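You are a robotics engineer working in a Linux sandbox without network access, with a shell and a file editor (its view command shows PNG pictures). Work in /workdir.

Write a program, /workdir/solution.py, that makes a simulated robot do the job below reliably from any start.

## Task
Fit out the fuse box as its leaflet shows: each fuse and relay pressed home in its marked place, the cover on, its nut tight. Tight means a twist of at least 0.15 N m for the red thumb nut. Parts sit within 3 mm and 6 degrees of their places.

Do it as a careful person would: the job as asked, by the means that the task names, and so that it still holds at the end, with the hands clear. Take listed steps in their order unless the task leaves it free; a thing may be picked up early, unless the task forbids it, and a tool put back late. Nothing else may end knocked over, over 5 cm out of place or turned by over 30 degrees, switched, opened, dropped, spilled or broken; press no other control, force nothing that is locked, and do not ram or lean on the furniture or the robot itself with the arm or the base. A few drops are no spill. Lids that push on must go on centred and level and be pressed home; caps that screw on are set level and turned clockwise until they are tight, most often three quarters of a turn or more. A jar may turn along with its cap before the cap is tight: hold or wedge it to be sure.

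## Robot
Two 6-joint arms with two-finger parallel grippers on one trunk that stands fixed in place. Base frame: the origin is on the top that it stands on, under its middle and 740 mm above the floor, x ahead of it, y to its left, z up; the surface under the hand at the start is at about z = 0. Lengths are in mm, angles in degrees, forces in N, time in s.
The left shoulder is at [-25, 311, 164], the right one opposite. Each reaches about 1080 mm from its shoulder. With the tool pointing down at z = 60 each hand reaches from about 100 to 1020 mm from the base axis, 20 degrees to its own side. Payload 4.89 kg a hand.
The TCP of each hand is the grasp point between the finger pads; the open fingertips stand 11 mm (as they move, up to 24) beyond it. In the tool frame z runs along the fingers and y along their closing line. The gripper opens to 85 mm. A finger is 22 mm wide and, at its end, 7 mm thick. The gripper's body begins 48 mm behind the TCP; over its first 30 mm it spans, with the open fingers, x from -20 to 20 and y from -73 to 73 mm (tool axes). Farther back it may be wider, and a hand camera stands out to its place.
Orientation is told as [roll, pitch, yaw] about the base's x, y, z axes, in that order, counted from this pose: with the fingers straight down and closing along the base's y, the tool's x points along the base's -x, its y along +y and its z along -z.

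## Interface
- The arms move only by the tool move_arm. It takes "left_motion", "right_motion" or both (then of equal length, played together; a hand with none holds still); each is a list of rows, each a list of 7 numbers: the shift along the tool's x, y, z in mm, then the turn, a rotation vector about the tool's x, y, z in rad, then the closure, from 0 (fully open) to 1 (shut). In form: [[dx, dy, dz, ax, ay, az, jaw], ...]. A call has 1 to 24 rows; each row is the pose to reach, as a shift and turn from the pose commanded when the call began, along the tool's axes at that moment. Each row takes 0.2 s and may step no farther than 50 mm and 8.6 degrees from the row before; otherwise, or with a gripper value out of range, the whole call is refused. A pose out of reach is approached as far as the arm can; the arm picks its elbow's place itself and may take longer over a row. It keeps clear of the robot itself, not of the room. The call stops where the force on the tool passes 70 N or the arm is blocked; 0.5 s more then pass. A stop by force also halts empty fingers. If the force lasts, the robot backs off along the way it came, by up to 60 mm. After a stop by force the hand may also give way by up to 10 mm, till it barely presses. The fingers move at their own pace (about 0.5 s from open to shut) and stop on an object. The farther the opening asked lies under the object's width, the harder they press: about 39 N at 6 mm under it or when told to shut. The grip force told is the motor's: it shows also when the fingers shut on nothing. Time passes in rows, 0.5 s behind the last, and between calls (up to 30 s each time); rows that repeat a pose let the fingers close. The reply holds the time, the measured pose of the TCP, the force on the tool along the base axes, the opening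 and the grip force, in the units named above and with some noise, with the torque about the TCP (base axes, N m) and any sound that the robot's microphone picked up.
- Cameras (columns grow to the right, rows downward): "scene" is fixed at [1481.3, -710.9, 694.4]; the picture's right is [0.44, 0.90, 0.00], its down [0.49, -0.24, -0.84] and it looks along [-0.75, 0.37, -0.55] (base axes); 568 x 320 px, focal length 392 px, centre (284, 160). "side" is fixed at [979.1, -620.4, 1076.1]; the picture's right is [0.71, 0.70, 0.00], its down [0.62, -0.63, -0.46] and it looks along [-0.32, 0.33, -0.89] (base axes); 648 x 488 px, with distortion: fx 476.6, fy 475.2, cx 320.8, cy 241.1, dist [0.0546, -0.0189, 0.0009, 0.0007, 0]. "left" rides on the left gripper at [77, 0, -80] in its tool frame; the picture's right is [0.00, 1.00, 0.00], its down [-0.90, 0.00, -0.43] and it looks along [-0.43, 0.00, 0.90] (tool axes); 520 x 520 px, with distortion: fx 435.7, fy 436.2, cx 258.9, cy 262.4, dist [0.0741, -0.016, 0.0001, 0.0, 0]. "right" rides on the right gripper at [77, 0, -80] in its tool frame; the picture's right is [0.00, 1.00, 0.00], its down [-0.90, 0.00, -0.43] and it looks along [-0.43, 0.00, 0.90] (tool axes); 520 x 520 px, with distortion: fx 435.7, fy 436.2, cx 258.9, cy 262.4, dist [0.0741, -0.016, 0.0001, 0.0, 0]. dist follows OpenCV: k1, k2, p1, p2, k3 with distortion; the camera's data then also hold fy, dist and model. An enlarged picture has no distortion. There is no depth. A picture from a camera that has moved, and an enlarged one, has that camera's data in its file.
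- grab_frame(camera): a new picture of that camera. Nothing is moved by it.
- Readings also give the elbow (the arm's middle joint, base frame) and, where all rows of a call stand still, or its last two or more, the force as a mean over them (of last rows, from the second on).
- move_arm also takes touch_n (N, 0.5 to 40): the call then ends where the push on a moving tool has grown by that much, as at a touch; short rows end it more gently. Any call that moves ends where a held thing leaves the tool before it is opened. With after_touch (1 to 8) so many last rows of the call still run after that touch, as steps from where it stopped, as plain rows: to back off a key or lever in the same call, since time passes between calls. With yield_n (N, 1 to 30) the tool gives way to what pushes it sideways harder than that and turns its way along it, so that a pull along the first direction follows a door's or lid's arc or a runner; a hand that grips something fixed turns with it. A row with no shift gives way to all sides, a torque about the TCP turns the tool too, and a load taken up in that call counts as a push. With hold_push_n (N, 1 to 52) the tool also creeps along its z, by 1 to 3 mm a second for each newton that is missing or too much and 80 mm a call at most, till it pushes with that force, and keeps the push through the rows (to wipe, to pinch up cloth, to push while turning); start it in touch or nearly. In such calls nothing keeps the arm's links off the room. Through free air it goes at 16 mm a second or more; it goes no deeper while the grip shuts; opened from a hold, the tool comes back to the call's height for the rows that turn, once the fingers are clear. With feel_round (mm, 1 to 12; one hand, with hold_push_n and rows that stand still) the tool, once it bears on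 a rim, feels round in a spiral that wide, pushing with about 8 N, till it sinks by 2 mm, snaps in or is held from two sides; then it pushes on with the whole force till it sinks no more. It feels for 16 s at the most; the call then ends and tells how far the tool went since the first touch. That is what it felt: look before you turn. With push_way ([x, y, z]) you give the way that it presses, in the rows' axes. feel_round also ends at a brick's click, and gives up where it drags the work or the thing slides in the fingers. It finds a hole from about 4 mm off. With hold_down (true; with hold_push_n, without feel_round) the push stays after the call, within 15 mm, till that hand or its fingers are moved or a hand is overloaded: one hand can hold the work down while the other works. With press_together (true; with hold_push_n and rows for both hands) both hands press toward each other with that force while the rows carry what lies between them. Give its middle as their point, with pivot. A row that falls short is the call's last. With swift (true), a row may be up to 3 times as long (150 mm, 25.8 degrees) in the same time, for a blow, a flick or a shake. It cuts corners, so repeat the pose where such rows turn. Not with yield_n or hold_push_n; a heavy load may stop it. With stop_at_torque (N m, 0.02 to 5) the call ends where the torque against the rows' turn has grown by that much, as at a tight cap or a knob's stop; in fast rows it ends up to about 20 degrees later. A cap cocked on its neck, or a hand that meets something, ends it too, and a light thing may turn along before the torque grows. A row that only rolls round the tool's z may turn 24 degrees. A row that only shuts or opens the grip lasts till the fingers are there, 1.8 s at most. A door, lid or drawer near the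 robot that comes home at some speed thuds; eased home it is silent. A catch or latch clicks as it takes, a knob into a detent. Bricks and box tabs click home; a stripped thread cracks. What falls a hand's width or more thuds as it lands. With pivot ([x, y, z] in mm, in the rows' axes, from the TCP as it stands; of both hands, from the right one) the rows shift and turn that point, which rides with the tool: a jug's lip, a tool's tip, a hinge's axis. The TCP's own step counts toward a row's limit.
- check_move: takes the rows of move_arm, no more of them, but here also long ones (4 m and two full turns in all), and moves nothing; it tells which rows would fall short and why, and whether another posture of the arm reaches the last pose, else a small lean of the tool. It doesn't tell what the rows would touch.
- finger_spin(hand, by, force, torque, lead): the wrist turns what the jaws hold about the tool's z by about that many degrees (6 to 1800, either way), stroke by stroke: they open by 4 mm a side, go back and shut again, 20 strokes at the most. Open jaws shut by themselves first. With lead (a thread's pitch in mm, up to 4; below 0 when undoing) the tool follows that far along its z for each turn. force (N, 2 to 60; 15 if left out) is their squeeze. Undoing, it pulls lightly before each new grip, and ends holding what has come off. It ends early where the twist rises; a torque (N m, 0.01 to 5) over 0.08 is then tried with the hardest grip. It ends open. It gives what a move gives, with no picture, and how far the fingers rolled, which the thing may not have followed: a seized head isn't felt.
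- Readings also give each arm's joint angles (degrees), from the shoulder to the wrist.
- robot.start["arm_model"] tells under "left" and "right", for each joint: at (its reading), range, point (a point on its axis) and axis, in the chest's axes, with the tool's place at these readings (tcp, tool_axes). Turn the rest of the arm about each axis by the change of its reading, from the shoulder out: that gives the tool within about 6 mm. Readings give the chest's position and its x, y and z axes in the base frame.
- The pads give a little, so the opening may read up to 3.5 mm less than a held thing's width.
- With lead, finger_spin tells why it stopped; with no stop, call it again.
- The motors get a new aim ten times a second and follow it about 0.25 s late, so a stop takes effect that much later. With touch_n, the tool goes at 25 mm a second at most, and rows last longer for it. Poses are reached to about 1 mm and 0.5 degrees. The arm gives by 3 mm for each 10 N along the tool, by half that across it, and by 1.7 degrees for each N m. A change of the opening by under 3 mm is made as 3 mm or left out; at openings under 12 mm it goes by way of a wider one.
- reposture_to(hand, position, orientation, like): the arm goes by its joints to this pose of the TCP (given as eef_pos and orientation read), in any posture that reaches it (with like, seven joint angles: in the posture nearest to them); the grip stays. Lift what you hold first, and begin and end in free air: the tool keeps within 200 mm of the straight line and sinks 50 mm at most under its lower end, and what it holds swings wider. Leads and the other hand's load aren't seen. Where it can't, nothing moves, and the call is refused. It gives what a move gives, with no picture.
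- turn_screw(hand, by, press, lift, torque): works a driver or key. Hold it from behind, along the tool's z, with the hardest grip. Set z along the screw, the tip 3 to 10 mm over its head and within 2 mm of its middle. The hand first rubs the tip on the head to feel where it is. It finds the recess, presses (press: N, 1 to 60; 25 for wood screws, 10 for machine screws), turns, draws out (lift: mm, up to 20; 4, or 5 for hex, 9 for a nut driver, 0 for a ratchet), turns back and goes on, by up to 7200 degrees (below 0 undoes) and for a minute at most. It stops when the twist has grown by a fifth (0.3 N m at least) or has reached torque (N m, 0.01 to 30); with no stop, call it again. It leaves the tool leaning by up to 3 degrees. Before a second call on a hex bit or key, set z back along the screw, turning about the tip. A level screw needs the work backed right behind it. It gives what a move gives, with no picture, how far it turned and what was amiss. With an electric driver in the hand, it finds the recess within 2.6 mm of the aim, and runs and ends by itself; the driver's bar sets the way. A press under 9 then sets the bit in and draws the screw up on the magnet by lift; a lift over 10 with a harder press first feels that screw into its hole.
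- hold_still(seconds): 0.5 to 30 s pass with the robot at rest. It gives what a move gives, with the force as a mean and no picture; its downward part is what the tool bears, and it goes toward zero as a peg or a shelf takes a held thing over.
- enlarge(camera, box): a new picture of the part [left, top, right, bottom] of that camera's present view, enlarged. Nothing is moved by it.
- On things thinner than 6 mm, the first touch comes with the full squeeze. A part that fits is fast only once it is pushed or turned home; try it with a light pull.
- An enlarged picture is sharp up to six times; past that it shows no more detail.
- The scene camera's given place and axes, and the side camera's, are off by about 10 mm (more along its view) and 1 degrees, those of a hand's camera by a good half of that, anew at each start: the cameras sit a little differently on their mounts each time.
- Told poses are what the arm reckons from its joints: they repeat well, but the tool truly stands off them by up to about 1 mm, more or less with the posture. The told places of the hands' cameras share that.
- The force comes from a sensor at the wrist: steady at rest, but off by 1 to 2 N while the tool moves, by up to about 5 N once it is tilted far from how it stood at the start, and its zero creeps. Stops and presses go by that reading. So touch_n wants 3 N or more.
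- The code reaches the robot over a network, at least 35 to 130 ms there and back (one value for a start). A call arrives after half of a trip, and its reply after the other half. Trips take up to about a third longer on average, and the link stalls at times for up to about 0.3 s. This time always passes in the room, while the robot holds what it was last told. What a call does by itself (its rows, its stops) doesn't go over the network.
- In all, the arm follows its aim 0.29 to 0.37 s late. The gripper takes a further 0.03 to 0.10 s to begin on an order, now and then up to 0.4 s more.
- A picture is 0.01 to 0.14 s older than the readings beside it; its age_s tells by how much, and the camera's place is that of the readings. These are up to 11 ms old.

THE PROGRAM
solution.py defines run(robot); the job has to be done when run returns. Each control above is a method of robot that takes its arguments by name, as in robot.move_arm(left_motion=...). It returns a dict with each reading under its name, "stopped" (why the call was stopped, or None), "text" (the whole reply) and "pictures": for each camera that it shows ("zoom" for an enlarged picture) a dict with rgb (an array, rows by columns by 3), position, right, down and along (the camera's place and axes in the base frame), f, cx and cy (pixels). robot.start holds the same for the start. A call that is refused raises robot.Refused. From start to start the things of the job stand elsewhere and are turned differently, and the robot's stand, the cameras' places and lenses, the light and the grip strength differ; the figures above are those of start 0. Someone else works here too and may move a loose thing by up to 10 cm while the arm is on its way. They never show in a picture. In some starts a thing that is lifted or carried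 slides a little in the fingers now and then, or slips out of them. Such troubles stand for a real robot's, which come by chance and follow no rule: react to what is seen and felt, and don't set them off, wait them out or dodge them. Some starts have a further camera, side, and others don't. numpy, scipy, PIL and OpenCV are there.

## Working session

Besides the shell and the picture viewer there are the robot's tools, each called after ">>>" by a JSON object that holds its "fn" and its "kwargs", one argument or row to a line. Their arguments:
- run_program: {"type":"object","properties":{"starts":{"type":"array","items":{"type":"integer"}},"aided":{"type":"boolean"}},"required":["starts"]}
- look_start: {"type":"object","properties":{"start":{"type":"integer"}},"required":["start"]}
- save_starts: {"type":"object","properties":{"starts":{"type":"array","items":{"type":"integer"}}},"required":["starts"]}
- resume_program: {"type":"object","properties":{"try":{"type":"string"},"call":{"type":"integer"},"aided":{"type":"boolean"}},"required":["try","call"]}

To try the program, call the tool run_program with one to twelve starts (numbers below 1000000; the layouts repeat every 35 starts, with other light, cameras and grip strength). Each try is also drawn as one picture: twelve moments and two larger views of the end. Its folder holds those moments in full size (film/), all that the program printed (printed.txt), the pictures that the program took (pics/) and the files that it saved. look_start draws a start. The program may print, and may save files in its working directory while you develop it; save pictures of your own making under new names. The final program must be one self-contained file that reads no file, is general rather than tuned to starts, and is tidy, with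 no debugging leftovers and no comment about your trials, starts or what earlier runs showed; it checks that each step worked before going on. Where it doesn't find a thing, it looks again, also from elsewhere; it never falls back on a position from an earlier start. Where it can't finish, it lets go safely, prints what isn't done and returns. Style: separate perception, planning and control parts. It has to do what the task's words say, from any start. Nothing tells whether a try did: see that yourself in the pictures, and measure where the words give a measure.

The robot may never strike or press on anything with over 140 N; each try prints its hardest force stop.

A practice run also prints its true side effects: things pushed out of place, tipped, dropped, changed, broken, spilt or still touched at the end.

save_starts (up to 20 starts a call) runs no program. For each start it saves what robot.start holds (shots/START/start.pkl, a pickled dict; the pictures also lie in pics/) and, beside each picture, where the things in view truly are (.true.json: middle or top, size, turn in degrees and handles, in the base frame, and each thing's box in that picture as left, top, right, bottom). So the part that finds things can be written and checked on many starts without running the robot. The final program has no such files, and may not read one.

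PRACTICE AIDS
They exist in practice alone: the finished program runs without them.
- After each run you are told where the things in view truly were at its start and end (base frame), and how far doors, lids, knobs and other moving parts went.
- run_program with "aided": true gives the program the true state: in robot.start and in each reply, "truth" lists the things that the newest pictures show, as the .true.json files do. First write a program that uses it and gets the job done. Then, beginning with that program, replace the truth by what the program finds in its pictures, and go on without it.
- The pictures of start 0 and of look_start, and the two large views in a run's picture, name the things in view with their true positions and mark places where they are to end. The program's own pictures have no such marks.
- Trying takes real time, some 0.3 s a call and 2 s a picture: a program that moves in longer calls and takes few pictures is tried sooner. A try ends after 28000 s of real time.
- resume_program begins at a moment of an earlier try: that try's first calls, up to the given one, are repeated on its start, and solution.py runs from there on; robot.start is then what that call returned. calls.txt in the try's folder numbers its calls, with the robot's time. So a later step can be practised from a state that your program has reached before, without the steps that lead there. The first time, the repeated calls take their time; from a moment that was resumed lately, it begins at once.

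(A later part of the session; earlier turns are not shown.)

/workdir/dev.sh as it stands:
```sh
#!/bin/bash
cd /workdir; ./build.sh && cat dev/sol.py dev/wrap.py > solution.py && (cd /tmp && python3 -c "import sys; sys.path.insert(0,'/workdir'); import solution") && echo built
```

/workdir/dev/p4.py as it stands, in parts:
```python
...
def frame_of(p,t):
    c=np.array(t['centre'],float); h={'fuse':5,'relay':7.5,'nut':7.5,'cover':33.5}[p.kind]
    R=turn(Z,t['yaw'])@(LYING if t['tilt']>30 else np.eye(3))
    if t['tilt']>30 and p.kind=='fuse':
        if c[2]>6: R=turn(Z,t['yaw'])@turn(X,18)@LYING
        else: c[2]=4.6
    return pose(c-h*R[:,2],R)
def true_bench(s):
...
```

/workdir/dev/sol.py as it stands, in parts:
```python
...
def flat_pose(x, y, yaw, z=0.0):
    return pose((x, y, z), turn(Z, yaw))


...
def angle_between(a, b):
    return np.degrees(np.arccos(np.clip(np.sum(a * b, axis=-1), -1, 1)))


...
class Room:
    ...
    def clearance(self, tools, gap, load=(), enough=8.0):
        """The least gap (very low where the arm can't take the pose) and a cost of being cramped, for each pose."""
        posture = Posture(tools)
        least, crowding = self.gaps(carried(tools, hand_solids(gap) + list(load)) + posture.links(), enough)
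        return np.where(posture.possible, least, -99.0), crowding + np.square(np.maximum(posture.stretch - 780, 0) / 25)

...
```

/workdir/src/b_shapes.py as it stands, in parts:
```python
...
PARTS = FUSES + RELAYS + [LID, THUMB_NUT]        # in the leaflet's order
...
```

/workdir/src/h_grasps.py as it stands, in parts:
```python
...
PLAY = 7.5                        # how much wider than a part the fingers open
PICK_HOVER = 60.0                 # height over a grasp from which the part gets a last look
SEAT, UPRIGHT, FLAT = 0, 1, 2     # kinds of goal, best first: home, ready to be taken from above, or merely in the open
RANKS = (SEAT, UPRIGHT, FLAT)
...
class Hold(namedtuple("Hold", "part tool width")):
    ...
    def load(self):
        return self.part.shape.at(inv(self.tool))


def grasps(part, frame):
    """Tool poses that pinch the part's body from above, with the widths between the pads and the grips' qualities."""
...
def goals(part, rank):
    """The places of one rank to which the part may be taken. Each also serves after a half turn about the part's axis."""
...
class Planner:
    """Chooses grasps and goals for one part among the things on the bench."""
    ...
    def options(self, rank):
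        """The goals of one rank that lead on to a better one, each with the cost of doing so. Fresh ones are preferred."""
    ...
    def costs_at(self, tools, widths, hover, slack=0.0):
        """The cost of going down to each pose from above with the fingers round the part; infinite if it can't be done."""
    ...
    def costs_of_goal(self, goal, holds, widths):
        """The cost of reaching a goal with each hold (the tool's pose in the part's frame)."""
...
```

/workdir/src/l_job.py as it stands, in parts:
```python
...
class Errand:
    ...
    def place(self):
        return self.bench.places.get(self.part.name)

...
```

```bash
cd /workdir && cat src/h_grasps.py src/i_control.py src/j_handling.py
```

```text
# ======================================================================
# Planning: grasps, and where to take a part next
# ======================================================================

PAD_WIDTH, PAD_LENGTH = 22.0, 38.0
PLAY = 7.5                        # how much wider than a part the fingers open
PICK_HOVER = 60.0                 # height over a grasp from which the part gets a last look
SEAT, UPRIGHT, FLAT = 0, 1, 2     # kinds of goal, best first: home, ready to be taken from above, or merely in the open
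RANKS = (SEAT, UPRIGHT, FLAT)
SLOT_DROP = 2.5                   # a fuse may be let go this far over its rest in the stand

# A part's place in a fixture's frame, the height to come from, the tool's greatest lean, and whether it is one of the stand's slots.
Goal = namedtuple("Goal", "rank fixture place hover lean in_slot", defaults=[False])


class Hold(namedtuple("Hold", "part tool width")):
    """A way to hold a part: the tool's pose in the part's frame, and the width between the pads."""

    def load(self):
        return self.part.shape.at(inv(self.tool))


def grasps(part, frame):
    """Tool poses that pinch the part's body from above, with the widths between the pads and the grips' qualities."""
    body = part.shape.at(frame)[0]
    upward = body.frame[2, :3]
    trials = lattice(np.arange(-45, 46, 7.5), [1.8, 4, 6.5, 9], np.arange(-18, 19, 1.5))
    lean, rise, shift = np.radians(trials[:, :1]), trials[:, 1:2], trials[:, 2:]
    tools, widths, qualities = [], [], []
    for angle in np.arange(0, 360, 15 if body.round else 90):
        closing, across = turn(Z, angle)[:, :2].T
        down = min((Z, -Z, across, -across), key=lambda way: upward @ way)
        if abs(upward @ closing) > (0.3 if body.round and down[2] == 0 else 0.6):
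            continue
        sideways, width = np.cross(closing, down), round(2 * norm(body.half * closing), 1)
        face = lattice(cells(3 if body.round else norm(body.half * across), 1), cells(body.half[2], 1)) @ [across, Z]
        z, x = np.cos(lean) * down + np.sin(lean) * sideways, np.cos(lean) * sideways - np.sin(lean) * down
        tips = shift * sideways + (norm(body.half * down) - rise - abs(np.sin(lean)) * PAD_WIDTH / 2) * down
        depth, aside = (np.sum(tips * way, axis=1, keepdims=True) - way @ face.T for way in (z, x))
        touched = (depth > 0) & (depth < PAD_LENGTH) & (abs(aside) < PAD_WIDTH / 2)
        area = touched.sum(1)
        offset = abs(touched @ (face @ sideways)) / np.maximum(area, 1)
        quality = np.log(np.minimum(area / len(face), 0.5) + 0.01) - 0.15 * offset - lean[:, 0] ** 2 / 2
        good = (area > 24) & (offset < 7)
        if body.round and down[2]:        # a low round thing is gripped deep and on its very middle
            quality -= 0.15 * rise[:, 0]
            good &= (offset < 0.4) & ((lean != 0) | (shift == 0))[:, 0]
        tools.append(body.frame @ pose(tips - fingertip(width) * z, np.stack([x, np.broadcast_to(closing, x.shape), z], -1))[good])
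        widths.append(np.full(good.sum(), width))
        qualities.append(quality[good])
    return np.concatenate(tools), np.concatenate(widths), np.concatenate(qualities)


def goals(part, rank):
    """The places of one rank to which the part may be taken. Each also serves after a half turn about the part's axis."""
    turns = [flat_pose(0, 0, yaw) for yaw in np.arange(0, 360, 30 if part.kind == "nut" else 90)]
    open_top = [pose((x, y, STAND_TOP)) for x, y in ((-25, -95), (-25, 0), (-25, 92))]
    if rank == SEAT:
        hover, lean = {"cover": (98, 47), "nut": (45, 4)}.get(part.kind, (52, 25))
        return [Goal(SEAT, "block", part.seat @ way, hover, lean) for way in turns[:6 if part.kind == "nut" else 1]]
    if rank == FLAT:
        return [Goal(FLAT, "stand", spot @ flat_pose(0, 0, yaw) @ pose((*-(axes @ part.shape.middle)[:2], height), axes), 40, 55)
                for axes, height in RESTS[part.kind][:1] if axes[2, 2] < 0.5 for spot in open_top for yaw in (0, 90, 180, 270)]
    if part.kind == "fuse":
        return [Goal(UPRIGHT, "stand", place, 48, 70, True) for place in RACKS["fuse"]]
    if part.kind == "cover":
        return [Goal(UPRIGHT, "stand", flat_pose(0, y, 90, STAND_TOP), 40, 47) for y in (-25, 0)]
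    height = 11 if part.kind == "relay" else 0
    return [Goal(UPRIGHT, "stand", raised(spot, height) @ way, 40, 70) for spot in open_top for way in turns[:len(turns) // 2]]


def spread_costs(costs, toil):
    """For each cell of a grid, the least cost of going to some cell, through cells of the given toil, and stopping there."""
    for _ in range(2 * len(costs)):
        padded = np.pad(costs, 1, constant_values=np.inf)
        costs = np.min([costs] + [padded[1 + a:, 1 + b:][:len(costs), :len(costs)] + np.hypot(a, b) * toil
                                  for a in (-1, 0, 1) for b in (-1, 0, 1) if a or b], axis=0)
    return costs


class Planner:
    """Chooses grasps and goals for one part among the things on the bench."""

    def __init__(self, bench, part):
        self.bench, self.part = bench, part
        self.room = Room(bench.solids(part))
        self.options = lru_cache()(self.options)

    def frame_of(self, goal):
        return self.bench.fixtures[goal.fixture] @ goal.place

    def options(self, rank):
        """The goals of one rank that lead on to a better one, each with the cost of doing so. Fresh ones are preferred."""
        plain = goals(self.part, rank)
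        onward = np.zeros(len(plain))
        if plain and rank != SEAT:
            frames = np.array([self.frame_of(goal) for goal in plain])
            onward = np.minimum(self.costs_from(frames, range(rank)), 12 if rank == UPRIGHT else np.inf) / 2
            onward += sum(norm(frames[:, :3, 3] - point, axis=1) < 5 for point in self.bench.stopovers[self.part.name])
        return [(goal._replace(place=goal.place @ flat_pose(0, 0, yaw)), cost)
                for goal, cost in zip(plain, onward) if np.isfinite(cost) for yaw in (0, 180)]

    def costs_at(self, tools, widths, hover, slack=0.0):
        """The cost of going down to each pose from above with the fingers round the part; infinite if it can't be done."""
        costs = np.zeros(len(tools))
        for height, shut in ((0, False), (0, True), (hover / 2, False), (hover, False)):
            for width in np.unique(widths):
                chosen = np.flatnonzero((widths == width) & np.isfinite(costs))
                if len(chosen):
                    least, crowding = self.room.clearance(raised(tools[chosen], height), width if shut else width + PLAY)
                    costs[chosen] += np.where(least + slack > (0.8 if height == 0 else 2.0), 0 if shut else crowding / 4, np.inf)
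        return costs

    def costs_of_goal(self, goal, holds, widths):
        """The cost of reaching a goal with each hold (the tool's pose in the part's frame)."""
        frame = self.frame_of(goal)
        costs = np.full(len(holds), np.inf)
        if goal.rank != SEAT and not self.is_free(frame):
            return costs
        tools = raised(frame, SLOT_DROP * goal.in_slot) @ holds
        lean = angle_between(tools[:, :3, 2], -Z)
        chosen = lean < goal.lean
        if goal.rank == SEAT and self.part.kind == "nut":
            chosen &= norm(holds[:, :2, 3], axis=1) < 1.5
        if chosen.any():
            costs[chosen] = self.costs_at(tools[chosen], widths[chosen], goal.hover)
        costs += 3 * np.maximum(0.6 + (tools[:, :3, :3] @ CAMERA_AXIS)[:, 2], 0)          # a flat view shows little
        costs += ramp(depth_within(self.bench.outline, frame[None, :3, 3])[0], 160, 60)     # what slips near the edge may be lost
        if goal.rank == SEAT:
            costs += lean / 20 + (2.0 * abs(holds[:, 1, 1]) if self.part.kind in ("fuse", "relay") else 0)
        return costs

    def cost_of_goal(self, goal, hold):
        return self.costs_of_goal(goal, hold.tool[None], np.array([hold.width]))[0]

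    def can_grasp(self, hold):
        grasp = self.bench.places[self.part.name] @ hold.tool
        return np.isfinite(self.costs_at(grasp[None], np.array([hold.width]), PICK_HOVER, 1.8)[0])

    def is_free(self, frame):
        """Whether the part, put down there, is well clear of the other loose parts."""
        others = Room(self.bench.loose_solids(self.part))
        return others.gaps(self.part.shape.at(frame[None]), 22.0)[0][0] >= 22

    def hover_over(self, goal, hold):
        return raised(self.frame_of(goal) @ hold.tool, goal.hover)

    def can_carry(self, tool, hold, goal):
        return self.room.route(tool, self.hover_over(goal, hold), hold.width, hold.load()) is not None

    def choose_grasp(self, tool, ranks, shunned=()):
        """The best grasp for the best kind of goal that can be reached; None if there is none."""
        frame = self.bench.places[self.part.name]
        tools, widths, qualities = grasps(self.part, frame)
        costs = self.costs_at(tools, widths, PICK_HOVER) - qualities + wrist_travel(tool, tools) / 200
        for failed in shunned:
            costs += 1.5 * (angle_between(tools[:, :3, :3].swapaxes(1, 2), failed[:3, :3].T).max(1) < 12)
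        order = np.argsort(costs)[:np.isfinite(costs).sum()]
        tools, widths, costs = tools[order], widths[order], costs[order]
        holds = inv(frame) @ tools
        for rank in ranks if len(tools) else ():
            options = self.options(rank)
            totals = np.array([costs + self.costs_of_goal(goal, holds, widths) + onward for goal, onward in options])
            for best in np.argsort(totals, axis=None)[:min(np.isfinite(totals).sum(), 12)]:
                goal, index = options[best // len(tools)][0], best % len(tools)
                hold = Hold(self.part, holds[index], widths[index])
                if self.can_carry(raised(tools[index], PICK_HOVER), hold, goal):
                    return hold
        return None

    def choose_goal(self, tool, hold, ranks):
        """The best goal for a part that is in the hand; None if there is none."""
        for options in map(self.options, ranks):
            costs = np.array([self.cost_of_goal(goal, hold) + wrist_travel(tool, self.hover_over(goal, hold)[None])[0] / 200 + onward
                              for goal, onward in options])
            for index in np.argsort(costs)[:min(np.isfinite(costs).sum(), 12)]:
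                if self.can_carry(tool, hold, options[index][0]):
                    return options[index][0]
        return None

    def costs_from(self, frames, ranks):
        """How hard the part would be to take to a goal of these ranks from each of some poses, in all of which it rests alike."""
        tools, widths, qualities = grasps(self.part, frames[0])
        sample = np.argsort(-qualities)[::len(tools) // 1500 + 1]
        holds, widths, qualities = inv(frames[0]) @ tools[sample], widths[sample], qualities[sample]
        onward = np.full(len(holds), np.inf)
        for rank in ranks:
            for goal, cost in self.options(rank):
                onward = np.minimum(onward, self.costs_of_goal(goal, holds, widths) + cost + rank - qualities)
        usable = np.argsort(onward)[:np.isfinite(onward).sum()]
        sample = usable[::len(usable) // 150 + 1]
        trials = (frames[:, None] @ holds[sample]).reshape(-1, 4, 4)
        costs = self.costs_at(trials, np.tile(widths[sample], len(frames)), PICK_HOVER).reshape(len(frames), len(sample))
        return np.sort(np.c_[costs + onward[sample], np.full((len(frames), 4), np.inf)], axis=1)[:, 3]

    def choose_slide(self):
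        """The first leg of the easiest way over the table to where the part can be taken up; None if there is none."""
        frame, shape = self.bench.places[self.part.name], self.part.shape
        if self.part.kind == "fuse" and frame[2, 2] > 0.7:
            return None
        step, count = 6.0, 22
        shifts = step * lattice(*[np.arange(-count, count + 1)] * 2, [0])
        here, lengths = len(shifts) // 2, norm(shifts, axis=1)
        frames = pose(shifts + 1.5 * Z) @ frame
        gaps, middles = self.room.gaps(shape.at(frames), 4.0)[0], shape.middle_at(frames)
        depths, levels = depth_within(self.bench.outline, middles), self.room.solids.height(middles)
        free = (gaps > min(gaps[here], 0) - 1.5) & (depths > min(depths[here], 12) - 1) & (abs(levels - levels[here]) < 6)
        toil = np.where(free, (1 + 3 * ramp(gaps, 3, -2)) / 60, np.inf)          # the cost of each mm
        stops = free & (lengths > 0) & ((lengths < 20) | np.all(shifts % np.where(lengths < 50, 12, 24)[:, None] == 0, axis=1))
        to_go = np.full(len(shifts), np.inf)
        to_go[stops] = self.costs_from(pose(shifts[stops]) @ frame, RANKS)
        to_go = spread_costs(to_go.reshape(2 * count + 1, -1), step * toil.reshape(2 * count + 1, -1)).ravel()
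        passed = here + np.int32(np.round(np.linspace(0, 1, 30)[:, None, None] * shifts / step) @ (2 * count + 1, 1, 0))
        costs = np.where(lengths > 0, to_go + 0.9 * toil[passed].mean(0) * (lengths + 1e-9), np.inf)
        for index in np.argsort(costs)[:min(np.isfinite(costs).sum(), 20)]:
            tool = self.pressing_pose(frame, shifts[index])
            if tool is not None:
                return tool, shifts[index]
        return None

    def spinning_pose(self):
        """The tool's pose for running the nut down: upright over it, the fingertips just clear of the cover's knob."""
        place = (*self.bench.places[self.part.name][:2, 3], KNOB_TOP + 4 + fingertip(NUT_WIDTH))
        swing = Posture(tool_pose(place, (0, 0, 0))[None]).angles[:, :1]
        return pose(place, Posture.tool_axes(np.c_[swing, 0, 0, 45])[0])

    def pressing_pose(self, frame, shift):
        """The tool's pose with its shut fingertips on top of the part, such that it can move by `shift`."""
        body = self.part.shape.at(frame)[0]
        top = body.frame[:3, 3] + Z * min(body.half / np.maximum(abs(body.frame[2, :3]), 1e-6))
        angles = lattice(np.arange(-45, 31, 15), np.arange(-30, 46, 15), np.arange(-180, 180, 30))
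        axes = Rotation.from_euler("YXZ", angles, degrees=True).as_matrix() @ DOWNWARD
        corners = lattice([-PAD_WIDTH / 2, PAD_WIDTH / 2], [-7, 7], [fingertip(0)]) @ axes.swapaxes(1, 2)
        lowest = corners[..., 2:] < corners[..., 2:].min(1, keepdims=True) + 0.1
        tools = pose(top - (corners * lowest).sum(1) / lowest.sum(1), axes)
        costs = angle_between(axes[:, :, 2], -Z) / 20
        for offset in (0 * shift, shift / 2, shift, PICK_HOVER * Z, shift + PICK_HOVER * Z):
            least, crowding = self.room.clearance(pose(offset) @ tools, 0.0)
            costs += np.where(least > 2, crowding, np.inf)
        return tools[costs.argmin()] if np.isfinite(costs.min()) else None
# ======================================================================
# Control: moving the right hand
# ======================================================================

ROWS_A_CALL = 22
LEFT_PARKING = (390, 240, 440)
GIVE = 0.3                        # mm by which the arm yields to each newton


class Setback(Exception):
    """A step didn't go as planned; the job goes on from a fresh look."""


class Slip(Setback):
    """The part that was held is gone."""


class Arm:
    """The right arm, its gripper and its camera."""

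    def __init__(self, robot):
        self.robot, self.reply, self.camera = robot, robot.start, Camera()
        self.aim = self.tool          # the pose last commanded
        self.opening = FULL_GAP       # the opening last commanded
        self.hold = None              # how a part is held, if one is
        self.heard = ""               # sounds since the last listen()

    @property
    def tool(self):
        return tool_pose(self.reply["right_eef_pos"], self.reply["right_orientation"])

    @property
    def gap(self):
        return self.reply["right_finger_gap"]

    @property
    def load(self):
        return self.hold.load() if self.hold else []

    def height_over(self, target):
        return self.tool[2, 3] - target[2, 3]

    def call(self, control, **arguments):
        try:
            self.reply = control(**arguments)
        except self.robot.Refused as refusal:
            raise Setback(f"a move was refused: {refusal}")
        self.heard += str(self.reply.get("heard") or "")
        return self.reply["stopped"] or ""

    def listen(self):
        heard, self.heard = self.heard, ""
        return heard

    def follow(self, tools, **options):
        """Moves through the poses, a row each; gives the reason if it was stopped."""
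        for first in range(0, len(tools), ROWS_A_CALL):
            batch = np.array(tools[first:first + ROWS_A_CALL])
            steps = inv(self.aim) @ batch
            closure = np.full(len(steps), np.clip(1 - self.opening / FULL_GAP, 0, 1))
            rows = np.c_[steps[:, :3, 3], Rotation.from_matrix(steps[:, :3, :3]).as_rotvec(), closure]
            stopped = self.call(self.robot.move_arm, right_motion=rows.tolist(), **options)
            self.aim = self.tool if stopped or "hold_push_n" in options else batch[-1]
            if self.hold and (abs(self.gap - self.hold.width) > 4 or "left the tool" in stopped):
                self.hold = None
                raise Slip("it slipped out of the fingers")
            if stopped:
                return stopped
        return ""

    def travel(self, legs):
        """Follows the legs of a route through free air, pausing at each corner; tells whether the hand got there."""
        stopped = self.follow([tool for leg in legs for tool in (*leg[1:], leg[-1])])
        if stopped:
            raise Setback(f"the arm was stopped on its way: {stopped}")
        miss, twist = difference(self.aim, self.tool)
        if miss > 1.8 or twist > 1.0:
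            self.aim = self.tool
        return miss < 10 and twist < 4

    def shift(self, vector, step=ROW_SHIFT, **options):
        """A straight move from the pose last commanded."""
        shares = spread(0, 1, step / max(norm(vector), 1e-3))[1:, None]
        return self.follow([*(pose(shares * vector) @ self.aim), pose(vector) @ self.aim], **options)

    def rise_to(self, height):
        """Goes straight up, gently at first, unless the hand is that high already."""
        rise = height - self.aim[2, 3]
        if rise > 1:
            heights = np.r_[spread(0, min(rise, 20), 10), spread(min(rise, 20), rise, 20)][1:]
            self.travel([pose(np.r_[0, heights][:, None] * Z) @ self.aim])

    def settle(self, target, tolerance=0.4):
        """Brings the TCP exactly to a pose close by. Short hops free the joints, which stick a little."""
        if not self.travel([glide(self.aim, target)]):
            raise Setback("the place is out of reach")
        for number in range(4):
            error = (self.tool - target)[:3, 3]
            if norm(error * (1, 1, 0.5)) < tolerance:
                break
            if number:
                self.aim = pose(0.7 * error) @ self.aim
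            self.follow([pose((2, 2, 3)) @ target, target, target])

    def lower(self, depth, careful=np.inf, touch=4.0):
        """Goes down by `depth`, slowly over the last part, until something is touched; tells whether it was."""
        brisk = max(depth - careful, 0)
        drops = np.r_[spread(0, brisk, 5.0)[1:], spread(brisk, depth, 1.5)[1:], depth]
        return bool(self.follow(pose(-drops[:, None] * Z) @ self.aim, touch_n=touch))

    def press(self, force, path=None, **options):
        """Presses straight down with a steady force, at rest or along a path, and then eases off; gives what was felt."""
        rows = [self.aim] * 8 if path is None else path
        felt = self.follow(rows, hold_push_n=force, push_way=(-self.aim[2, :3]).tolist(), **options)
        push = self.reply["right_wrist_force"][2]
        if push > 6:
            self.shift(GIVE * (push - 3) * Z, step=3)
            self.aim = self.tool
        return felt

    def grip(self, opening):
        self.opening = opening
        self.follow([self.aim] * 2)

    def let_go(self):
        self.hold = None
        self.grip(min(self.gap + PLAY, FULL_GAP))

    def spin(self, angle, torque):
        """Turns a nut stroke by stroke, following its thread; gives how far the fingers rolled and why they stopped."""
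        stopped = self.call(self.robot.finger_spin, hand="right", by=angle, force=20, torque=torque,
                            lead=float(np.copysign(THREAD_PITCH, angle)))
        self.aim, self.opening = self.tool, self.gap
        return np.copysign(self.reply.get("fingers rolled", 0), angle), stopped

    def picture(self):
        return View(self.robot.grab_frame(camera="right")["pictures"]["right"], self.tool, self.gap, self.camera, self.load)

    def park_left_hand(self):
        """Lifts the left hand and takes it aside, out of the right arm's way."""
        start = tool_pose(self.reply["left_eef_pos"], self.reply["left_orientation"])
        corners = np.array([start[:3, 3], (*start[:2, 3], LEFT_PARKING[2]), LEFT_PARKING])
        places = np.concatenate([np.linspace(a, b, int(norm(b - a) / 40) + 2)[1:] for a, b in zip(corners, corners[1:])])
        self.call(self.robot.move_arm, left_motion=np.c_[apply(inv(start), places), np.zeros((len(places), 4))].tolist())
# ======================================================================
# Control: handling the parts, guided by touch
# ======================================================================
# A target is the tool's pose with the part in its place. A part may have sagged
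# in the fingers, so heights are judged with that much allowance.

SAG = 6.0
NUT_TORQUE = 0.25                 # N m; the task asks for 0.15 at least


def approach(arm, target, height, tolerance=0.4):
    """Comes down to that height over the target, feeling the way, and lines up with it."""
    drop = arm.aim[2, 3] - target[2, 3] - height
    if drop > 1:
        arm.travel([glide(arm.aim, raised(target, height + drop))])
        if arm.lower(drop, careful=0, touch=6.0):
            raise Setback("something is in the way")
    arm.settle(raised(target, height), tolerance)


def touch_down(arm, target, height, tolerance=0.4):
    """Comes down on the target from that height until the hand or the part bears; gives the height at which it does."""
    approach(arm, target, height, tolerance)
    if not arm.lower(height + 9):
        raise Setback("there is nothing under it")
    return arm.height_over(target)


def close_on(arm, hold, frame):
    """Goes down round the part and shuts the fingers on it."""
    grasp = frame @ hold.tool
    arm.settle(raised(grasp, PICK_HOVER / 2), 0.7)
    touched = arm.lower(PICK_HOVER / 2, careful=10)
    if arm.height_over(grasp) > 3:
        raise Setback("the fingers met something on the way down")
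    if touched:
        arm.shift(1.2 * Z)
    arm.grip(0)
    if abs(arm.gap - hold.width) > 3.5:
        arm.grip(hold.width + PLAY)
        raise Setback("the fingers didn't close on it")
    arm.hold = hold._replace(tool=hold.tool @ pose((inv(grasp) @ arm.tool)[:3, 3] * (1, 0, 1)))


def lift_off(arm):
    if arm.shift(15 * Z, step=5, touch_n=12):
        arm.let_go()
        raise Slip("it is stuck")


def slide_over(arm, target, shift):
    """Draws a part over the table under the shut fingertips."""
    touch_down(arm, target, 15, 1.0)
    path = [arm.aim] * 3 + [pose(share * shift) @ arm.aim for share in spread(0, 1, 4 / norm(shift))]
    arm.press(5, path + path[-1:])


def set_down(arm, target):
    touch_down(arm, target, SAG + 3, 0.8)
    arm.shift(0.8 * Z)


def stand_up(arm, target, along, sagging):
    """Sets a fuse's blades into a slot that runs `along`, feeling for it mostly the way in which the fuse may have sagged."""
    across = np.cross(Z, along) * np.copysign(1, np.cross(Z, along) @ sagging)
    for offset in (0 * Z, 1.5 * across, -1.5 * across, 3 * sagging, 4.5 * sagging, 2 * along, -2 * along, 6 * sagging, -3 * across):
        if touch_down(arm, pose(-offset * (1, 1, 0)) @ target, BLADE_LENGTH + SAG, 0.5) < SAG + 1.5:
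            arm.shift(0.8 * Z)
            return
    raise Setback("its blades didn't find the stand's slot")


def plug_in(arm, target):
    """Pushes a fuse or a relay into its slots; tells whether it snapped home."""
    arm.listen()
    first = touch_down(arm, target, BLADE_LENGTH + SAG + 2)
    arm.press(26, feel_round=4)
    last = arm.height_over(target)
    if "snap" in arm.listen() and last < SAG + 1:
        return True
    if last > max(first - 5, 3):
        raise Setback("its blades didn't find their slots")
    return False


def press_home(arm, target):
    """Presses on the head of a fuse or a relay that stands in its slots."""
    touch_down(arm, target, BLADE_LENGTH + 3, 0.8)
    arm.press(35)
    if abs(arm.height_over(target)) > 2.5:
        raise Setback("it doesn't go home")


def close_cover(arm, target):
    """Lets the cover down over the stud and round the deck, and presses it home."""
    def bears_high():
        return arm.height_over(target) > SAG + 4

    touch_down(arm, target, STUD_TOP - COVER_TOP + SAG + 4)
    if bears_high():
        arm.press(12, feel_round=4)
    if not bears_high():
        arm.press(20)
    if bears_high():
        raise Setback("it didn't go down over the block")


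def set_nut(arm, target):
    """Sets the nut over the stud's end, where it rests on the thread."""
    touch_down(arm, target, NUT_TURNS * THREAD_PITCH + SAG + 9)
    if "sank" not in arm.press(6, feel_round=3):
        raise Setback("it didn't go over the stud")
```

```bash
cd /workdir && cat src/k_scout.py src/l_job.py; cat dev/p5.py
```

```text
# ======================================================================
# Control: looking about
# ======================================================================

WORK_AREA = ((200, -650), (1250, 100))
LOOKOUT_HEIGHT = 330.0
LOOKOUTS = [((560, -400, 330), (0, 25, 0)), ((740, -400, 310), (0, 15, 0)), ((850, -400, 290), (0, 0, 0)),
            ((830, -280, 310), (0, 0, -30)), ((720, -270, 320), (0, 12, 0)), ((560, -270, 330), (0, 20, 20)),
            ((560, -330, 340), (0, -15, 90)), ((740, -330, 330), (0, 0, 90)), ((860, -330, 320), (0, -10, 70))]


class Scout:
    """Takes the hand camera to where it can see things, and keeps the bench up to date."""

    def __init__(self, arm, bench):
        self.arm, self.bench = arm, bench
        self.disputed = set()         # things that the last look didn't show where expected

    def go(self, target):
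        """Takes the hand to a pose by a free route; tells whether it got there."""
        arm = self.arm
        legs = Room(self.bench.solids()).route(arm.aim, target, max(arm.gap, arm.opening), arm.load)
        return legs is not None and arm.travel(legs)

    def overview(self, number=0):
        """Pictures of the whole work area from high up; each round is taken from somewhat different places."""
        views = []
        for place, angles in LOOKOUTS:
            lookout = within_reach(tool_pose(place, np.add(angles, (0, 0, (0, 35, -35)[number % 3]))))
            if self.arm.travel([glide(self.arm.aim, lookout)]) if self.bench.outline is None else self.go(lookout):
                views.append(self.arm.picture())
        return views

    def look_at(self, point, distance, count=2):
        """Pictures of a point from different sides."""
        arm, views = self.arm, []
        if not arm.hold:
            arm.opening = FULL_GAP
        tools, eyes, costs = look_poses(Room(self.bench.solids()), point, distance, max(arm.gap, arm.opening), arm.load)
        while len(views) < count and np.isfinite(costs).any():
            best = np.argmin(costs + wrist_travel(arm.aim, tools) / 100)
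            costs[best] = np.inf
            if self.go(tools[best]):
                views.append(arm.picture())
                costs += 3 * ramp(angle_between(unit(eyes - point), unit(eyes[best] - point)), 40, 10)
        return views

    def survey(self):
        """Finds the fixtures, the obstacles and the parts."""
        arm, bench, views = self.arm, self.bench, []
        arm.rise_to(LOOKOUT_HEIGHT)
        for number in range(3):
            views += self.overview(number)
            block = find_block(views, arm.camera)
            stand = None if block is None else find_stand(views)
            if stand is not None:
                break
        else:
            raise Setback("the fuse block or the stand is nowhere to be seen")
        bench.fixtures = {"block": block, "stand": stand}
        table = TableMap(views, WORK_AREA)
        bench.outline = table.outline()
        bench.scenery = [solid for frame in table.easels(bench.solids()[1:], SHOULDER) for solid in EASEL.at(frame)]
        bench.scenery.append(FAR_SIDE)
        bench.places = {name: sighting.frame for name, sighting in find_parts(PARTS, views, bench, WORK_AREA).items()}
        bench.scenery += table.clutter(bench.solids()[1:])
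        for part in PARTS:
            if part.name not in bench.places:
                self.search(part)

    # ---- the block and the stand

    def locate(self, fixture):
        """Finds a fixture afresh, first from nearby, then from high up; gives the pictures."""
        bench, views = self.bench, []
        for number in range(4):
            last = bench.fixtures[fixture]
            views += self.overview(number - 1) if number else self.look_at(self.ground_under(last[:3, 3]), 280)
            if not views:
                continue
            frame = refind_stand(views, last) if fixture == "stand" else refind_block(views, last, bench.seated)
            if frame is not None:
                bench.fixtures[fixture] = frame
                bench.doubted.discard(fixture)
                return views
        raise Setback(f"the {fixture} is nowhere to be seen")

    def check(self, fixture):
        """Looks whether a fixture's slots are where expected, as far as they can be seen from where the hand is."""
        bench = self.bench
        frame, pattern = bench.fixtures[fixture], STAND_SLOTS if fixture == "stand" else free_slots(bench.seated)
        if len(pattern.points) < 4:
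            return True
        view = self.arm.picture()
        due = slots_in_sight(view, pattern, frame, bench.solids())
        match = match_pattern(view, pattern, frame)
        count = len(match.points) if match and drift(match, frame) < 5 else 0
        if count >= 6:
            bench.fixtures[fixture] = locate_pattern([match])
        return self.accept(fixture, due < 4 or count >= due / 2)

    def review(self, parts):
        """Looks the block over; a part that isn't plainly home counts as merely standing in its place."""
        bench = self.bench
        views = self.locate("block")
        for part in [part for part in parts if part in bench.seated]:
            seat = bench.fixtures["block"] @ part.seat
            if not is_home(part, seat, views, bench.solids(part)[1:]):
                bench.seated.remove(part)
                bench.places[part.name] = seat

    def accept(self, name, seen):
        """A thing that isn't seen has to be searched for; once the search has borne it out, a poor look doesn't count."""
        accepted = seen or name in self.disputed
        self.disputed = self.disputed - {name} if accepted else self.disputed | {name}
        return accepted

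    # ---- the loose parts

    def confirm(self, part):
        """Looks at the part from where the hand is and brings its pose up to date; tells whether it is still there."""
        expected = self.bench.places[part.name]
        sighting = refit_part(part, expected, self.arm.picture(), self.bench.solids(part)[1:])
        distance, angle = difference(expected @ part.shape.body.frame, sighting.frame @ part.shape.body.frame)
        seen = sighting.rating > least_rating(part) and distance < 6 and angle < 15
        if seen:
            self.bench.places[part.name] = sighting.frame
        return self.accept(part.name, seen)

    def search(self, part, near=None):
        """Looks for a part, first round the place where it last was, then all over the table; tells whether it was found."""
        views = []
        if near is not None:
            if self.inspect(part, near):
                return True
            views += self.look_at(self.ground_under(near), 380)
            if self.follow_up(part, views, (near[:2] - 170, near[:2] + 170)):
                return True
        for number in range(3):
            views += self.overview(number)
            if self.follow_up(part, views, WORK_AREA):
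                return True
        return False

    def follow_up(self, part, views, region):
        """Takes a close look at each thing in the pictures that could be the part."""
        stand = refind_stand(views, self.bench.fixtures["stand"])
        if stand is not None and difference(stand, self.bench.fixtures["stand"])[0] > 4:
            self.bench.fixtures["stand"] = stand
        return any(self.inspect(part, part.shape.middle_at(sighting.frame))
                   for sighting in sightings_of(part, views, self.bench, region)[:3] if sighting.rating > least_rating(part) - 0.2)

    def inspect(self, part, point):
        """Looks closely for the part round a point."""
        views = self.look_at(self.ground_under(point), 300 if part is LID else 230, 3)
        missing = [other for other in PARTS if other not in self.bench.seated and other.name not in self.bench.places]
        sighting = find_parts(missing, views, self.bench, (point[:2] - 60, point[:2] + 60)).get(part.name) if views else None
        if sighting:
            self.bench.places[part.name] = sighting.frame
        return sighting is not None

    def ground_under(self, point):
        return np.array([*point[:2], min(Solids(self.bench.solids()).height(point[None])[0], STUD_TOP)])
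# ======================================================================
# The job
# ======================================================================

STEPS_A_PART = 40


class Errand:
    """Brings one part home, in as many steps as it takes."""

    def __init__(self, part, scout):
        self.part, self.scout, self.arm, self.bench = part, scout, scout.arm, scout.bench
        self.last_seen = None         # the point round which to look once the part has been lost sight of
        self.picked_at = None         # the tool's pose when it last took the part up
        self.clear_height = 0.0       # from which the hand last came down
        self.missed_grasps, self.missed_goals = [], []
        self.turned = 0.0             # how far the nut has been run down
        self.trouble = "it is nowhere to be seen"

    @property
    def place(self):
        return self.bench.places.get(self.part.name)

    def run(self):
        for _ in range(STEPS_A_PART):
            if not self.attempt(self.step) or self.part in self.bench.seated:
                break
        if self.arm.hold:
            self.attempt(self.put_back)
        self.attempt(self.back_off)
        if self.place is None and self.last_seen is not None and self.part not in self.bench.seated:
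            self.attempt(lambda: self.scout.inspect(self.part, self.last_seen))      # so that it is kept clear of

    def attempt(self, action):
        """Runs one action; tells whether it is worth going on. After a setback the part is looked for anew."""
        try:
            return action() is not False
        except Setback as setback:
            self.trouble = str(setback)
            self.lose_sight(self.arm.tool[:3, 3] if isinstance(setback, Slip) else None)
            return True

    def lose_sight(self, point=None):
        if self.place is not None:
            self.last_seen = self.part.shape.middle_at(self.bench.places.pop(self.part.name))
        if point is not None:
            self.last_seen = point

    def back_off(self):
        """Frees the fingers of anything that they shouldn't hold, and takes the hand back up."""
        arm = self.arm
        if not arm.hold and arm.opening == 0 and arm.gap > 1:
            arm.let_go()
        height, self.clear_height = self.clear_height, 0.0
        arm.rise_to(height)

    def step(self):
        """Does what is next; gives False if the part can't be found."""
        arm, bench, part = self.arm, self.bench, self.part
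        self.back_off()
        if bench.doubted and not (arm.hold and part is LID):
            self.scout.locate(min(bench.doubted))
        elif arm.hold:
            self.deliver()
        elif self.place is None:
            return self.scout.search(part, self.last_seen)
        elif not self.is_in_seat():
            self.fetch()
        elif part is THUMB_NUT:
            self.tighten()
        else:
            self.press_in()

    def is_in_seat(self):
        """Whether the part stands in its own place on the block, where it only needs driving home."""
        offset = inv(self.bench.fixtures["block"] @ self.part.seat) @ self.place
        return self.part is not LID and norm(offset[:2, 3]) < 5.5 and offset[2, 3] < 8.5 and offset[2, 2] > 0.97

    def hover(self, tool):
        if not self.scout.go(tool):
            raise Setback("the hand can't get there")
        self.clear_height = tool[2, 3]

    def note_home(self):
        self.bench.places.pop(self.part.name, None)
        self.bench.seated.append(self.part)

    # ---- taking the part up

    def fetch(self):
        planner = Planner(self.bench, self.part)
        hold = planner.choose_grasp(self.arm.aim, RANKS, self.missed_grasps)
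        slide = planner.choose_slide() if hold is None or len(self.missed_grasps) % 3 == 2 else None
        if slide:
            self.missed_grasps.append(slide[0])
            return self.slide(*slide)
        self.take(hold)
        self.picked_at, self.missed_goals, self.turned = self.arm.tool, [], 0.0
        self.lose_sight()
        lift_off(self.arm)
        self.missed_grasps = []

    def take(self, hold):
        """Goes over the part, has a last look at it and grips it."""
        if hold is None:
            raise Setback("there is no room to grip it")
        self.missed_grasps.append(self.place @ hold.tool)
        self.arm.opening = hold.width + PLAY
        self.hover(raised(self.place @ hold.tool, PICK_HOVER))
        if not self.scout.confirm(self.part):
            self.missed_grasps.pop()
            raise Setback("it isn't where it was")
        if not Planner(self.bench, self.part).can_grasp(hold):
            raise Setback("there is no room to grip it")
        self.bench.empty_grips.append(self.part.shape.middle_at(self.place))      # until it is gripped
        close_on(self.arm, hold, self.place)
        self.bench.empty_grips.pop()

    def slide(self, tool, shift):
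        """Slides a part that can't be gripped where it is into the open."""
        before = self.part.shape.middle_at(self.place)
        self.arm.opening = 0
        self.hover(raised(tool, PICK_HOVER))
        if not self.scout.confirm(self.part):
            raise Setback("it isn't where it was")
        slide_over(self.arm, pose(self.part.shape.middle_at(self.place) - before) @ tool, shift)
        self.lose_sight(before + shift)

    # ---- putting it down

    def deliver(self):
        """Takes the part to the best goal that hasn't failed too often."""
        arm, bench, part = self.arm, self.bench, self.part
        planner, tries = Planner(bench, part), 1 if part is LID else 2
        goal = planner.choose_goal(arm.aim, arm.hold, [rank for rank in RANKS if self.missed_goals.count(rank) < tries])
        if goal is None:
            return self.put_back()
        self.hover(planner.hover_over(goal, arm.hold))
        bench.doubted.add(goal.fixture)           # until the part is down
        if self.scout.check(goal.fixture):
            self.missed_goals.append(goal.rank)
            place = bench.fixtures[goal.fixture] @ goal.place
            self.seat(place) if goal.rank == SEAT else self.park(place, goal)
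            bench.doubted.discard(goal.fixture)

    def park(self, place, goal):
        """Leaves the part on the stand, to be taken again in a better way."""
        arm = self.arm
        if goal.in_slot:
            sagging = -place[:3, :3] @ (self.picked_at @ inv(arm.hold.tool))[2, :3]
            stand_up(arm, place @ arm.hold.tool, place[:3, 1], sagging)
        else:
            set_down(arm, place @ arm.hold.tool)
        arm.let_go()
        self.bench.places[self.part.name] = place
        self.bench.stopovers[self.part.name].append(place[:3, 3])

    def put_back(self):
        """Lets the part down where it was taken from, whichever way it sits in the fingers by now."""
        arm = self.arm
        self.scout.go(raised(self.picked_at, PICK_HOVER))
        self.clear_height = arm.tool[2, 3]
        arm.lower(arm.tool[2, 3], careful=0)
        arm.let_go()
        self.lose_sight(arm.tool[:3, 3])

    # ---- driving it home

    def seat(self, place):
        """Puts the part in its place. A nut, or a plug that didn't snap, is driven home in the next step."""
        arm, part = self.arm, self.part
        target, home = place @ arm.hold.tool, part is LID
        if part is THUMB_NUT:
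            set_nut(arm, target)
            place = pose((arm.tool - target)[:3, 3] * (1, 1, 0)) @ place
        elif part is LID:
            close_cover(arm, target)
        else:
            home = self.plug(target)
        arm.let_go()
        self.bench.places[part.name] = place
        if home:
            self.note_home()

    def plug(self, target):
        """A relay looks the same after a quarter turn but its blades don't, so one that won't go in is next tried that way."""
        arm = self.arm
        try:
            return plug_in(arm, target)
        except Setback:
            if arm.hold and self.part.kind == "relay":
                arm.hold = arm.hold._replace(tool=flat_pose(0, 0, 90) @ arm.hold.tool)
            raise

    def press_in(self):
        tool = Planner(self.bench, self.part).pressing_pose(self.bench.fixtures["block"] @ self.part.seat, 0 * Z)
        if tool is None:
            raise Setback("there is no room to press it")
        self.arm.opening = 0
        self.hover(raised(tool, PICK_HOVER))
        press_home(self.arm, tool)
        self.note_home()

    def tighten(self):
        """Runs the nut down until it is tight. One that binds before it can have reached the cover is backed off."""
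        arm, start, stopped = self.arm, self.turned, ""
        tool = Planner(self.bench, self.part).spinning_pose()
        arm.opening = NUT_WIDTH + PLAY + 3
        self.hover(raised(tool, PICK_HOVER / 2))
        approach(arm, tool, 0)
        while not stopped and self.turned - start < 360 * (NUT_TURNS + 2):
            rolled, stopped = arm.spin(720, NUT_TORQUE)
            self.turned += max(rolled, 6)
        if "twist" not in stopped:
            raise Setback(stopped or "it doesn't bite")
        if self.turned < 360 * (NUT_TURNS - 2):
            self.turned += arm.spin(-self.turned - 120, 2 * NUT_TORQUE)[0]
            arm.let_go()
            raise Setback("it binds on the thread")
        self.note_home()


class Job:
    """The leaflet's steps, in their order."""

    def __init__(self, robot):
        self.arm, self.bench = Arm(robot), Bench()
        self.scout = Scout(self.arm, self.bench)
        self.troubles = {}            # what last stood in the way, by the part's name

    def run(self):
        try:
            self.arm.park_left_hand()
            self.scout.survey()
            self.assemble()
            self.withdraw()
        except Setback as setback:
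            print(f"The job was broken off: {setback}.")
        for part in PARTS:
            if part not in self.bench.seated:
                print(f"Not done: the {part.name} ({self.troubles.get(part.name, 'its turn never came')}).")

    def assemble(self):
        """The plugs and then the cover are each looked over, and put right, before the next step hides them."""
        for parts in (FUSES + RELAYS, [LID]):
            self.fit(parts)
            self.scout.review(parts)
            if not self.fit(parts):
                return
        self.fit([THUMB_NUT])

    def fit(self, parts):
        """Brings home those of the parts that aren't; tells whether all are."""
        for part in parts:
            if part not in self.bench.seated:
                errand = Errand(part, self.scout)
                errand.run()
                self.troubles[part.name] = errand.trouble
        return all(part in self.bench.seated for part in parts)

    def withdraw(self):
        if not self.scout.go(tool_pose((650, -420, LOOKOUT_HEIGHT), (0, 0, 0))):
            self.arm.rise_to(LOOKOUT_HEIGHT)


def run(robot):
    Job(robot).run()
src=open('/workdir/dev/p4.py').read().split("if __name__")[0]; exec(src)
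rng=np.random.default_rng(int(sys.argv[1])); N=int(sys.argv[2]); bad=[]; n=0
kinds=sys.argv[3].split(',') if len(sys.argv)>3 else None
while n<N:
    s=rng.integers(35); b=true_bench(s); i=rng.integers(10); p=PARTS[i]
    if kinds and p.kind not in kinds: continue
    start=b.places.get(p.name)
    if start is None: continue
    for q in PARTS[:i+1]: b.places.pop(q.name,None)
    b.seated=list(PARTS[:i])
    slot=(b.fixtures['stand']@pose((26,-20,0)))[:3,3]; seat=(b.fixtures['block']@p.seat)[:3,3]
    a,c=[(start[:3,3],slot),(slot,seat)][rng.integers(2)] if p.kind in('fuse','relay') else (start[:3,3],seat)
    for k in range(30):
        xy=(a+np.clip(rng.uniform(-.3,1.3),0,1)*(c-a))[:2]+rng.normal(0,18,2)
        S=Solids(b.solids()[1:]); level=S.height(xy[None])[0]
        r=rng.integers(len(RESTS[p.kind])) if rng.random()<.6 else 0; axes,h=RESTS[p.kind][r]
        F=flat_pose(*xy,rng.uniform(0,360))@pose((*-(axes@p.shape.middle)[:2],level+h),axes)
        ring=np.c_[xy+lattice([-5,5],[-5,5]),np.zeros(4)]
        if level<82 and np.ptp(S.height(ring))<1 and Room(b.solids()[1:]).gaps(p.shape.at(raised(F,1)[None]),5.)[0][0]>0.1 and depth_within(b.outline,ring).min()>5: break
    else: continue
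    n+=1; b.places[p.name]=F; t0=time.time()
    txt,_=errand(b,p,tool_pose((700,-400,300),(0,0,0)))
    if any(k in txt for k in('FAIL','NO','LOOP')) or len(txt.split())>4:
        print(n,s,p.name,'rest',r,'level %.0f'%level,'blk',apply(inv(b.fixtures['block']),np.r_[xy,0][None])[0,:2].round(),'std',apply(inv(b.fixtures['stand']),np.r_[xy,0][None])[0,:2].round(),'z',F[:3,2].round(1),txt,flush=True)
        bad.append((s,i,F))
pickle.dump(bad,open('/tmp/bad%s.pkl'%sys.argv[1],'wb'))
```

```bash
cd /workdir && ./dev.sh && cat dev/p4.py && timeout 500 python3 dev/p5.py 1 14 nut
```

```text
built
exec(open('/workdir/dev/lb.py').read())
import json,glob
def truth(s):
    T={}
    for f in glob.glob(f'/workdir/shots/{s}/pics/*.true.json'):
        for t in json.load(open(f))['things']: T[t['name']]=t
    return T
def frame_of(p,t):
    c=np.array(t['centre'],float); h={'fuse':5,'relay':7.5,'nut':7.5,'cover':33.5}[p.kind]
    R=turn(Z,t['yaw'])@(LYING if t['tilt']>30 else np.eye(3))
    if t['tilt']>30 and p.kind=='fuse':
        if c[2]>6: R=turn(Z,t['yaw'])@turn(X,18)@LYING
        else: c[2]=4.6
    return pose(c-h*R[:,2],R)
def true_bench(s):
    T=truth(s); b=Bench(); t=T['fuse block']; b.fixtures['block']=flat_pose(*t['centre'][:2],t['yaw'])
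    bo=np.array(T['model boat leaflet']['centre'][:2]); d=bo-(519,30)
    b.fixtures['stand']=flat_pose(*(d+(648,-315)),0)
    b.scenery=EASEL.at(flat_pose(*bo,-90))+EASEL.at(flat_pose(*(d+(870,-31)),0))+[box((220+d[0],355+d[0]),(-440+d[1],-210+d[1]),(0,60))]
    b.outline=cv2.convexHull(np.float32(lattice([0,1140+d[0]],[-490+d[1],400])))
    for p in PARTS:
        if TN[p.name] in T: b.places[p.name]=frame_of(p,T[TN[p.name]])
    return b
def errand(b,p,tool):
    txt=''
    for k in range(8):
        pl=Planner(b,p); r=pl.choose_grasp(tool,RANKS)
        if r is None:
            d=pl.choose_slide()
            if d is None: txt+='FAIL%s'%p.shape.middle_at(b.places[p.name]).round(); break
            txt+='D%d '%(norm(d[1])); 
            if pl.room.route(tool,raised(d[0],PICK_HOVER),0) is None: txt+='NOROUTE'
            b.places[p.name]=pose(d[1])@b.places[p.name]
            tool=pose(d[1])@raised(d[0],PICK_HOVER); continue
        G=b.places[p.name]@r.tool
        if pl.room.route(tool,raised(G,PICK_HOVER),r.width+PLAY) is None: txt+='NOROUTE'
        del b.places[p.name]; pl=Planner(b,p); goal=pl.choose_goal(raised(G,PICK_HOVER),r,RANKS)
        if goal is None: txt+='NOGOAL'; break
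        txt+='%s%d '%('SUF'[goal.rank],angle_between(G[:3,2],-Z))
        tool=pl.hover_over(goal,r); b.places[p.name]=pl.frame_of(goal); b.stopovers[p.name].append(b.places[p.name][:3,3])
        if goal.rank==SEAT: break
    else: txt+='LOOP'
    b.places.pop(p.name,None); return txt,tool
if __name__=='__main__':
  for s in [int(a) for a in sys.argv[1:]] or range(35):
    b=true_bench(s); tool=tool_pose((700,-400,300),(0,0,0)); out=[]; t0=time.time(); n=0
    for p in PARTS:
        if p.name in b.places:
            txt,tool=errand(b,p,tool); n+=len(txt.split())
            out+=[p.name[:3]+':'+txt]*any(k in txt for k in ('D','F','NO','LOOP'))
        b.seated.append(p)
    print(s,'%.0fs'%(time.time()-t0),n,' '.join(out),flush=True)
8 4 thumb nut rest 2 level 0 blk [   8. -116.] std [220. -36.] z [ 0. -0. -1.] FAIL[ 868. -351.    6.]
9 3 thumb nut rest 2 level 0 blk [  60. -101.] std [272. -21.] z [ 0. -0. -1.] FAIL[ 920. -336.    6.]
```

```bash
cd /workdir && cat > dev/p6.py <<'E'
src=open('/workdir/dev/p4.py').read().split("if __name__")[0]; exec(src)
s,i,F=pickle.load(open('/tmp/bad1.pkl','rb'))[0]
b=true_bench(s); p=PARTS[i]
for q in PARTS[:i+1]: b.places.pop(q.name,None)
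b.seated=list(PARTS[:i]); b.places[p.name]=F
pl=Planner(b,p)
tools,w,q=grasps(p,F); c=pl.costs_at(tools,w,PICK_HOVER); ok=np.isfinite(c)
lean=angle_between(tools[:,:3,2],-Z).round()
print(len(tools),ok.sum(),np.unique(lean,return_counts=True),np.unique(lean[ok],return_counts=True))
print([ (r,len(pl.options(r))) for r in RANKS])
holds=inv(F)@tools[ok]
for goal in goals(p,FLAT)[:4]:
    fr=pl.frame_of(goal); T=fr@holds; l=angle_between(T[:,:3,2],-Z); print(l.min(),(l<55).sum(),np.isfinite(pl.costs_of_goal(goal,holds,w[ok])).sum())
    for k in np.flatnonzero(l<55)[:3]: print(l[k],pl.room.clearance(T[[k]],w[0]+PLAY)[0], T[k,:3,3]-fr[:3,3])
E
python3 dev/p6.py
```

```text
3600 2359 (array([ 0.,  8., 15., 23., 30., 37., 38., 45.]), array([  48, 1152,  912,  576,  432,   60,  228,  192])) (array([ 0.,  8., 15., 23., 30., 37., 38., 45.]), array([  44, 1036,  714,  260,  153,   14,   78,   60]))
[(0, 12), (1, 36), (2, 18)]
52.23875609296497 10 0
53.98348737393753 [-99.] [-1.27 11.6   4.73]
52.23875609296497 [-26.25] [-5.07 10.72  8.78]
52.23875609296497 [-27.23] [-4.32 10.72  7.48]
52.23875609296497 10 0
53.98348737393753 [-29.93] [-11.6   -1.27   4.73]
52.23875609296497 [-10.31] [-10.72  -5.07   8.78]
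52.23875609296497 [-11.61] [-10.72  -4.32   7.48]
52.23875609296497 10 0
53.98348737393753 [-9.5] [  1.27 -11.6    4.73]
52.23875609296497 [-10.31] [  5.07 -10.72   8.78]
52.23875609296497 [-11.61] [  4.32 -10.72   7.48]
52.23875609296497 10 0
53.98348737393753 [-99.] [11.6   1.27  4.73]
52.23875609296497 [-10.31] [10.72  5.07  8.78]
52.23875609296497 [-11.61] [10.72  4.32  7.48]
```

```bash
cd /workdir && python3 - <<'E'
exec(open('dev/ed.py').read())
import inspect; print(open('dev/ed.py').read())
E
cat >> dev/p6.py <<'E'
print('---')
for goal in goals(p,FLAT)[:12]:
  best=[]
  for roll in range(0,360,15):
    g=goal._replace(place=goal.place@flat_pose(0,0,roll)); T=pl.frame_of(g)@holds; l=angle_between(T[:,:3,2],-Z)
    cl=pl.room.clearance(T[l<70],w[0]+PLAY)[0] if (l<70).any() else np.array([-99])
    best.append((np.isfinite(pl.costs_of_goal(g._replace(lean=70),holds,w[ok])).sum()))
  print(best)
E
python3 dev/p6.py | sed -n '/---/,$p' | sed 's/np.int64//g'
```

```text
def sub(f,*pairs):
    f='/workdir/'+f; s=open(f).read()
    for a,b in zip(pairs[::2],pairs[1::2]):
        assert s.count(a)==1,(f,a,s.count(a)); s=s.replace(a,b)
    open(f,'w').write(s)
def cut(f,start,end,new):
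    f='/workdir/'+f; s=open(f).read(); a=s.index(start); b=s.index(end,a) if end else len(s)
    open(f,'w').write(s[:a]+new+s[b:])

---
[(0), (0), (0), (0), (0), (0), (0), (0), (0), (0), (0), (0), (0), (0), (0), (0), (0), (0), (0), (0), (0), (0), (0), (0)]
[(0), (0), (0), (0), (0), (0), (0), (0), (0), (0), (0), (0), (0), (0), (0), (0), (0), (0), (0), (0), (0), (0), (0), (0)]
[(2), (0), (0), (0), (0), (0), (0), (0), (0), (0), (0), (0), (0), (0), (0), (4), (4), (4), (4), (4), (4), (4), (4), (4)]
[(2), (0), (0), (0), (0), (0), (0), (0), (0), (0), (0), (0), (0), (0), (0), (4), (4), (4), (4), (4), (4), (4), (4), (4)]
[(0), (0), (0), (0), (0), (0), (0), (0), (0), (0), (0), (0), (0), (0), (0), (0), (0), (0), (0), (0), (0), (0), (0), (0)]
[(0), (0), (0), (0), (0), (0), (0), (0), (0), (0), (0), (0), (0), (0), (0), (0), (0), (0), (0), (0), (0), (0), (0), (0)]
[(0), (0), (0), (0), (0), (0), (0), (0), (0), (0), (0), (0), (0), (0), (0), (0), (0), (0), (0), (0), (0), (0), (0), (0)]
[(0), (0), (0), (0), (0), (0), (0), (0), (0), (0), (0), (0), (0), (0), (0), (2), (2), (2), (2), (2), (2), (2), (2), (2)]
[(0), (0), (0), (0), (0), (0), (0), (0), (0), (0), (0), (0), (0), (0), (0), (0), (0), (0), (0), (0), (0), (0), (0), (0)]
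[(0), (0), (0), (0), (0), (0), (0), (0), (0), (0), (0), (0), (0), (0), (0), (0), (0), (0), (0), (0), (0), (0), (0), (0)]
[(0), (0), (0), (0), (0), (0), (0), (0), (0), (0), (0), (0), (0), (0), (0), (0), (0), (0), (0), (0), (0), (0), (0), (0)]
[(0), (0), (0), (0), (0), (0), (0), (0), (0), (0), (0), (0), (0), (0), (0), (0), (0), (0), (0), (0), (0), (0), (0), (0)]
```

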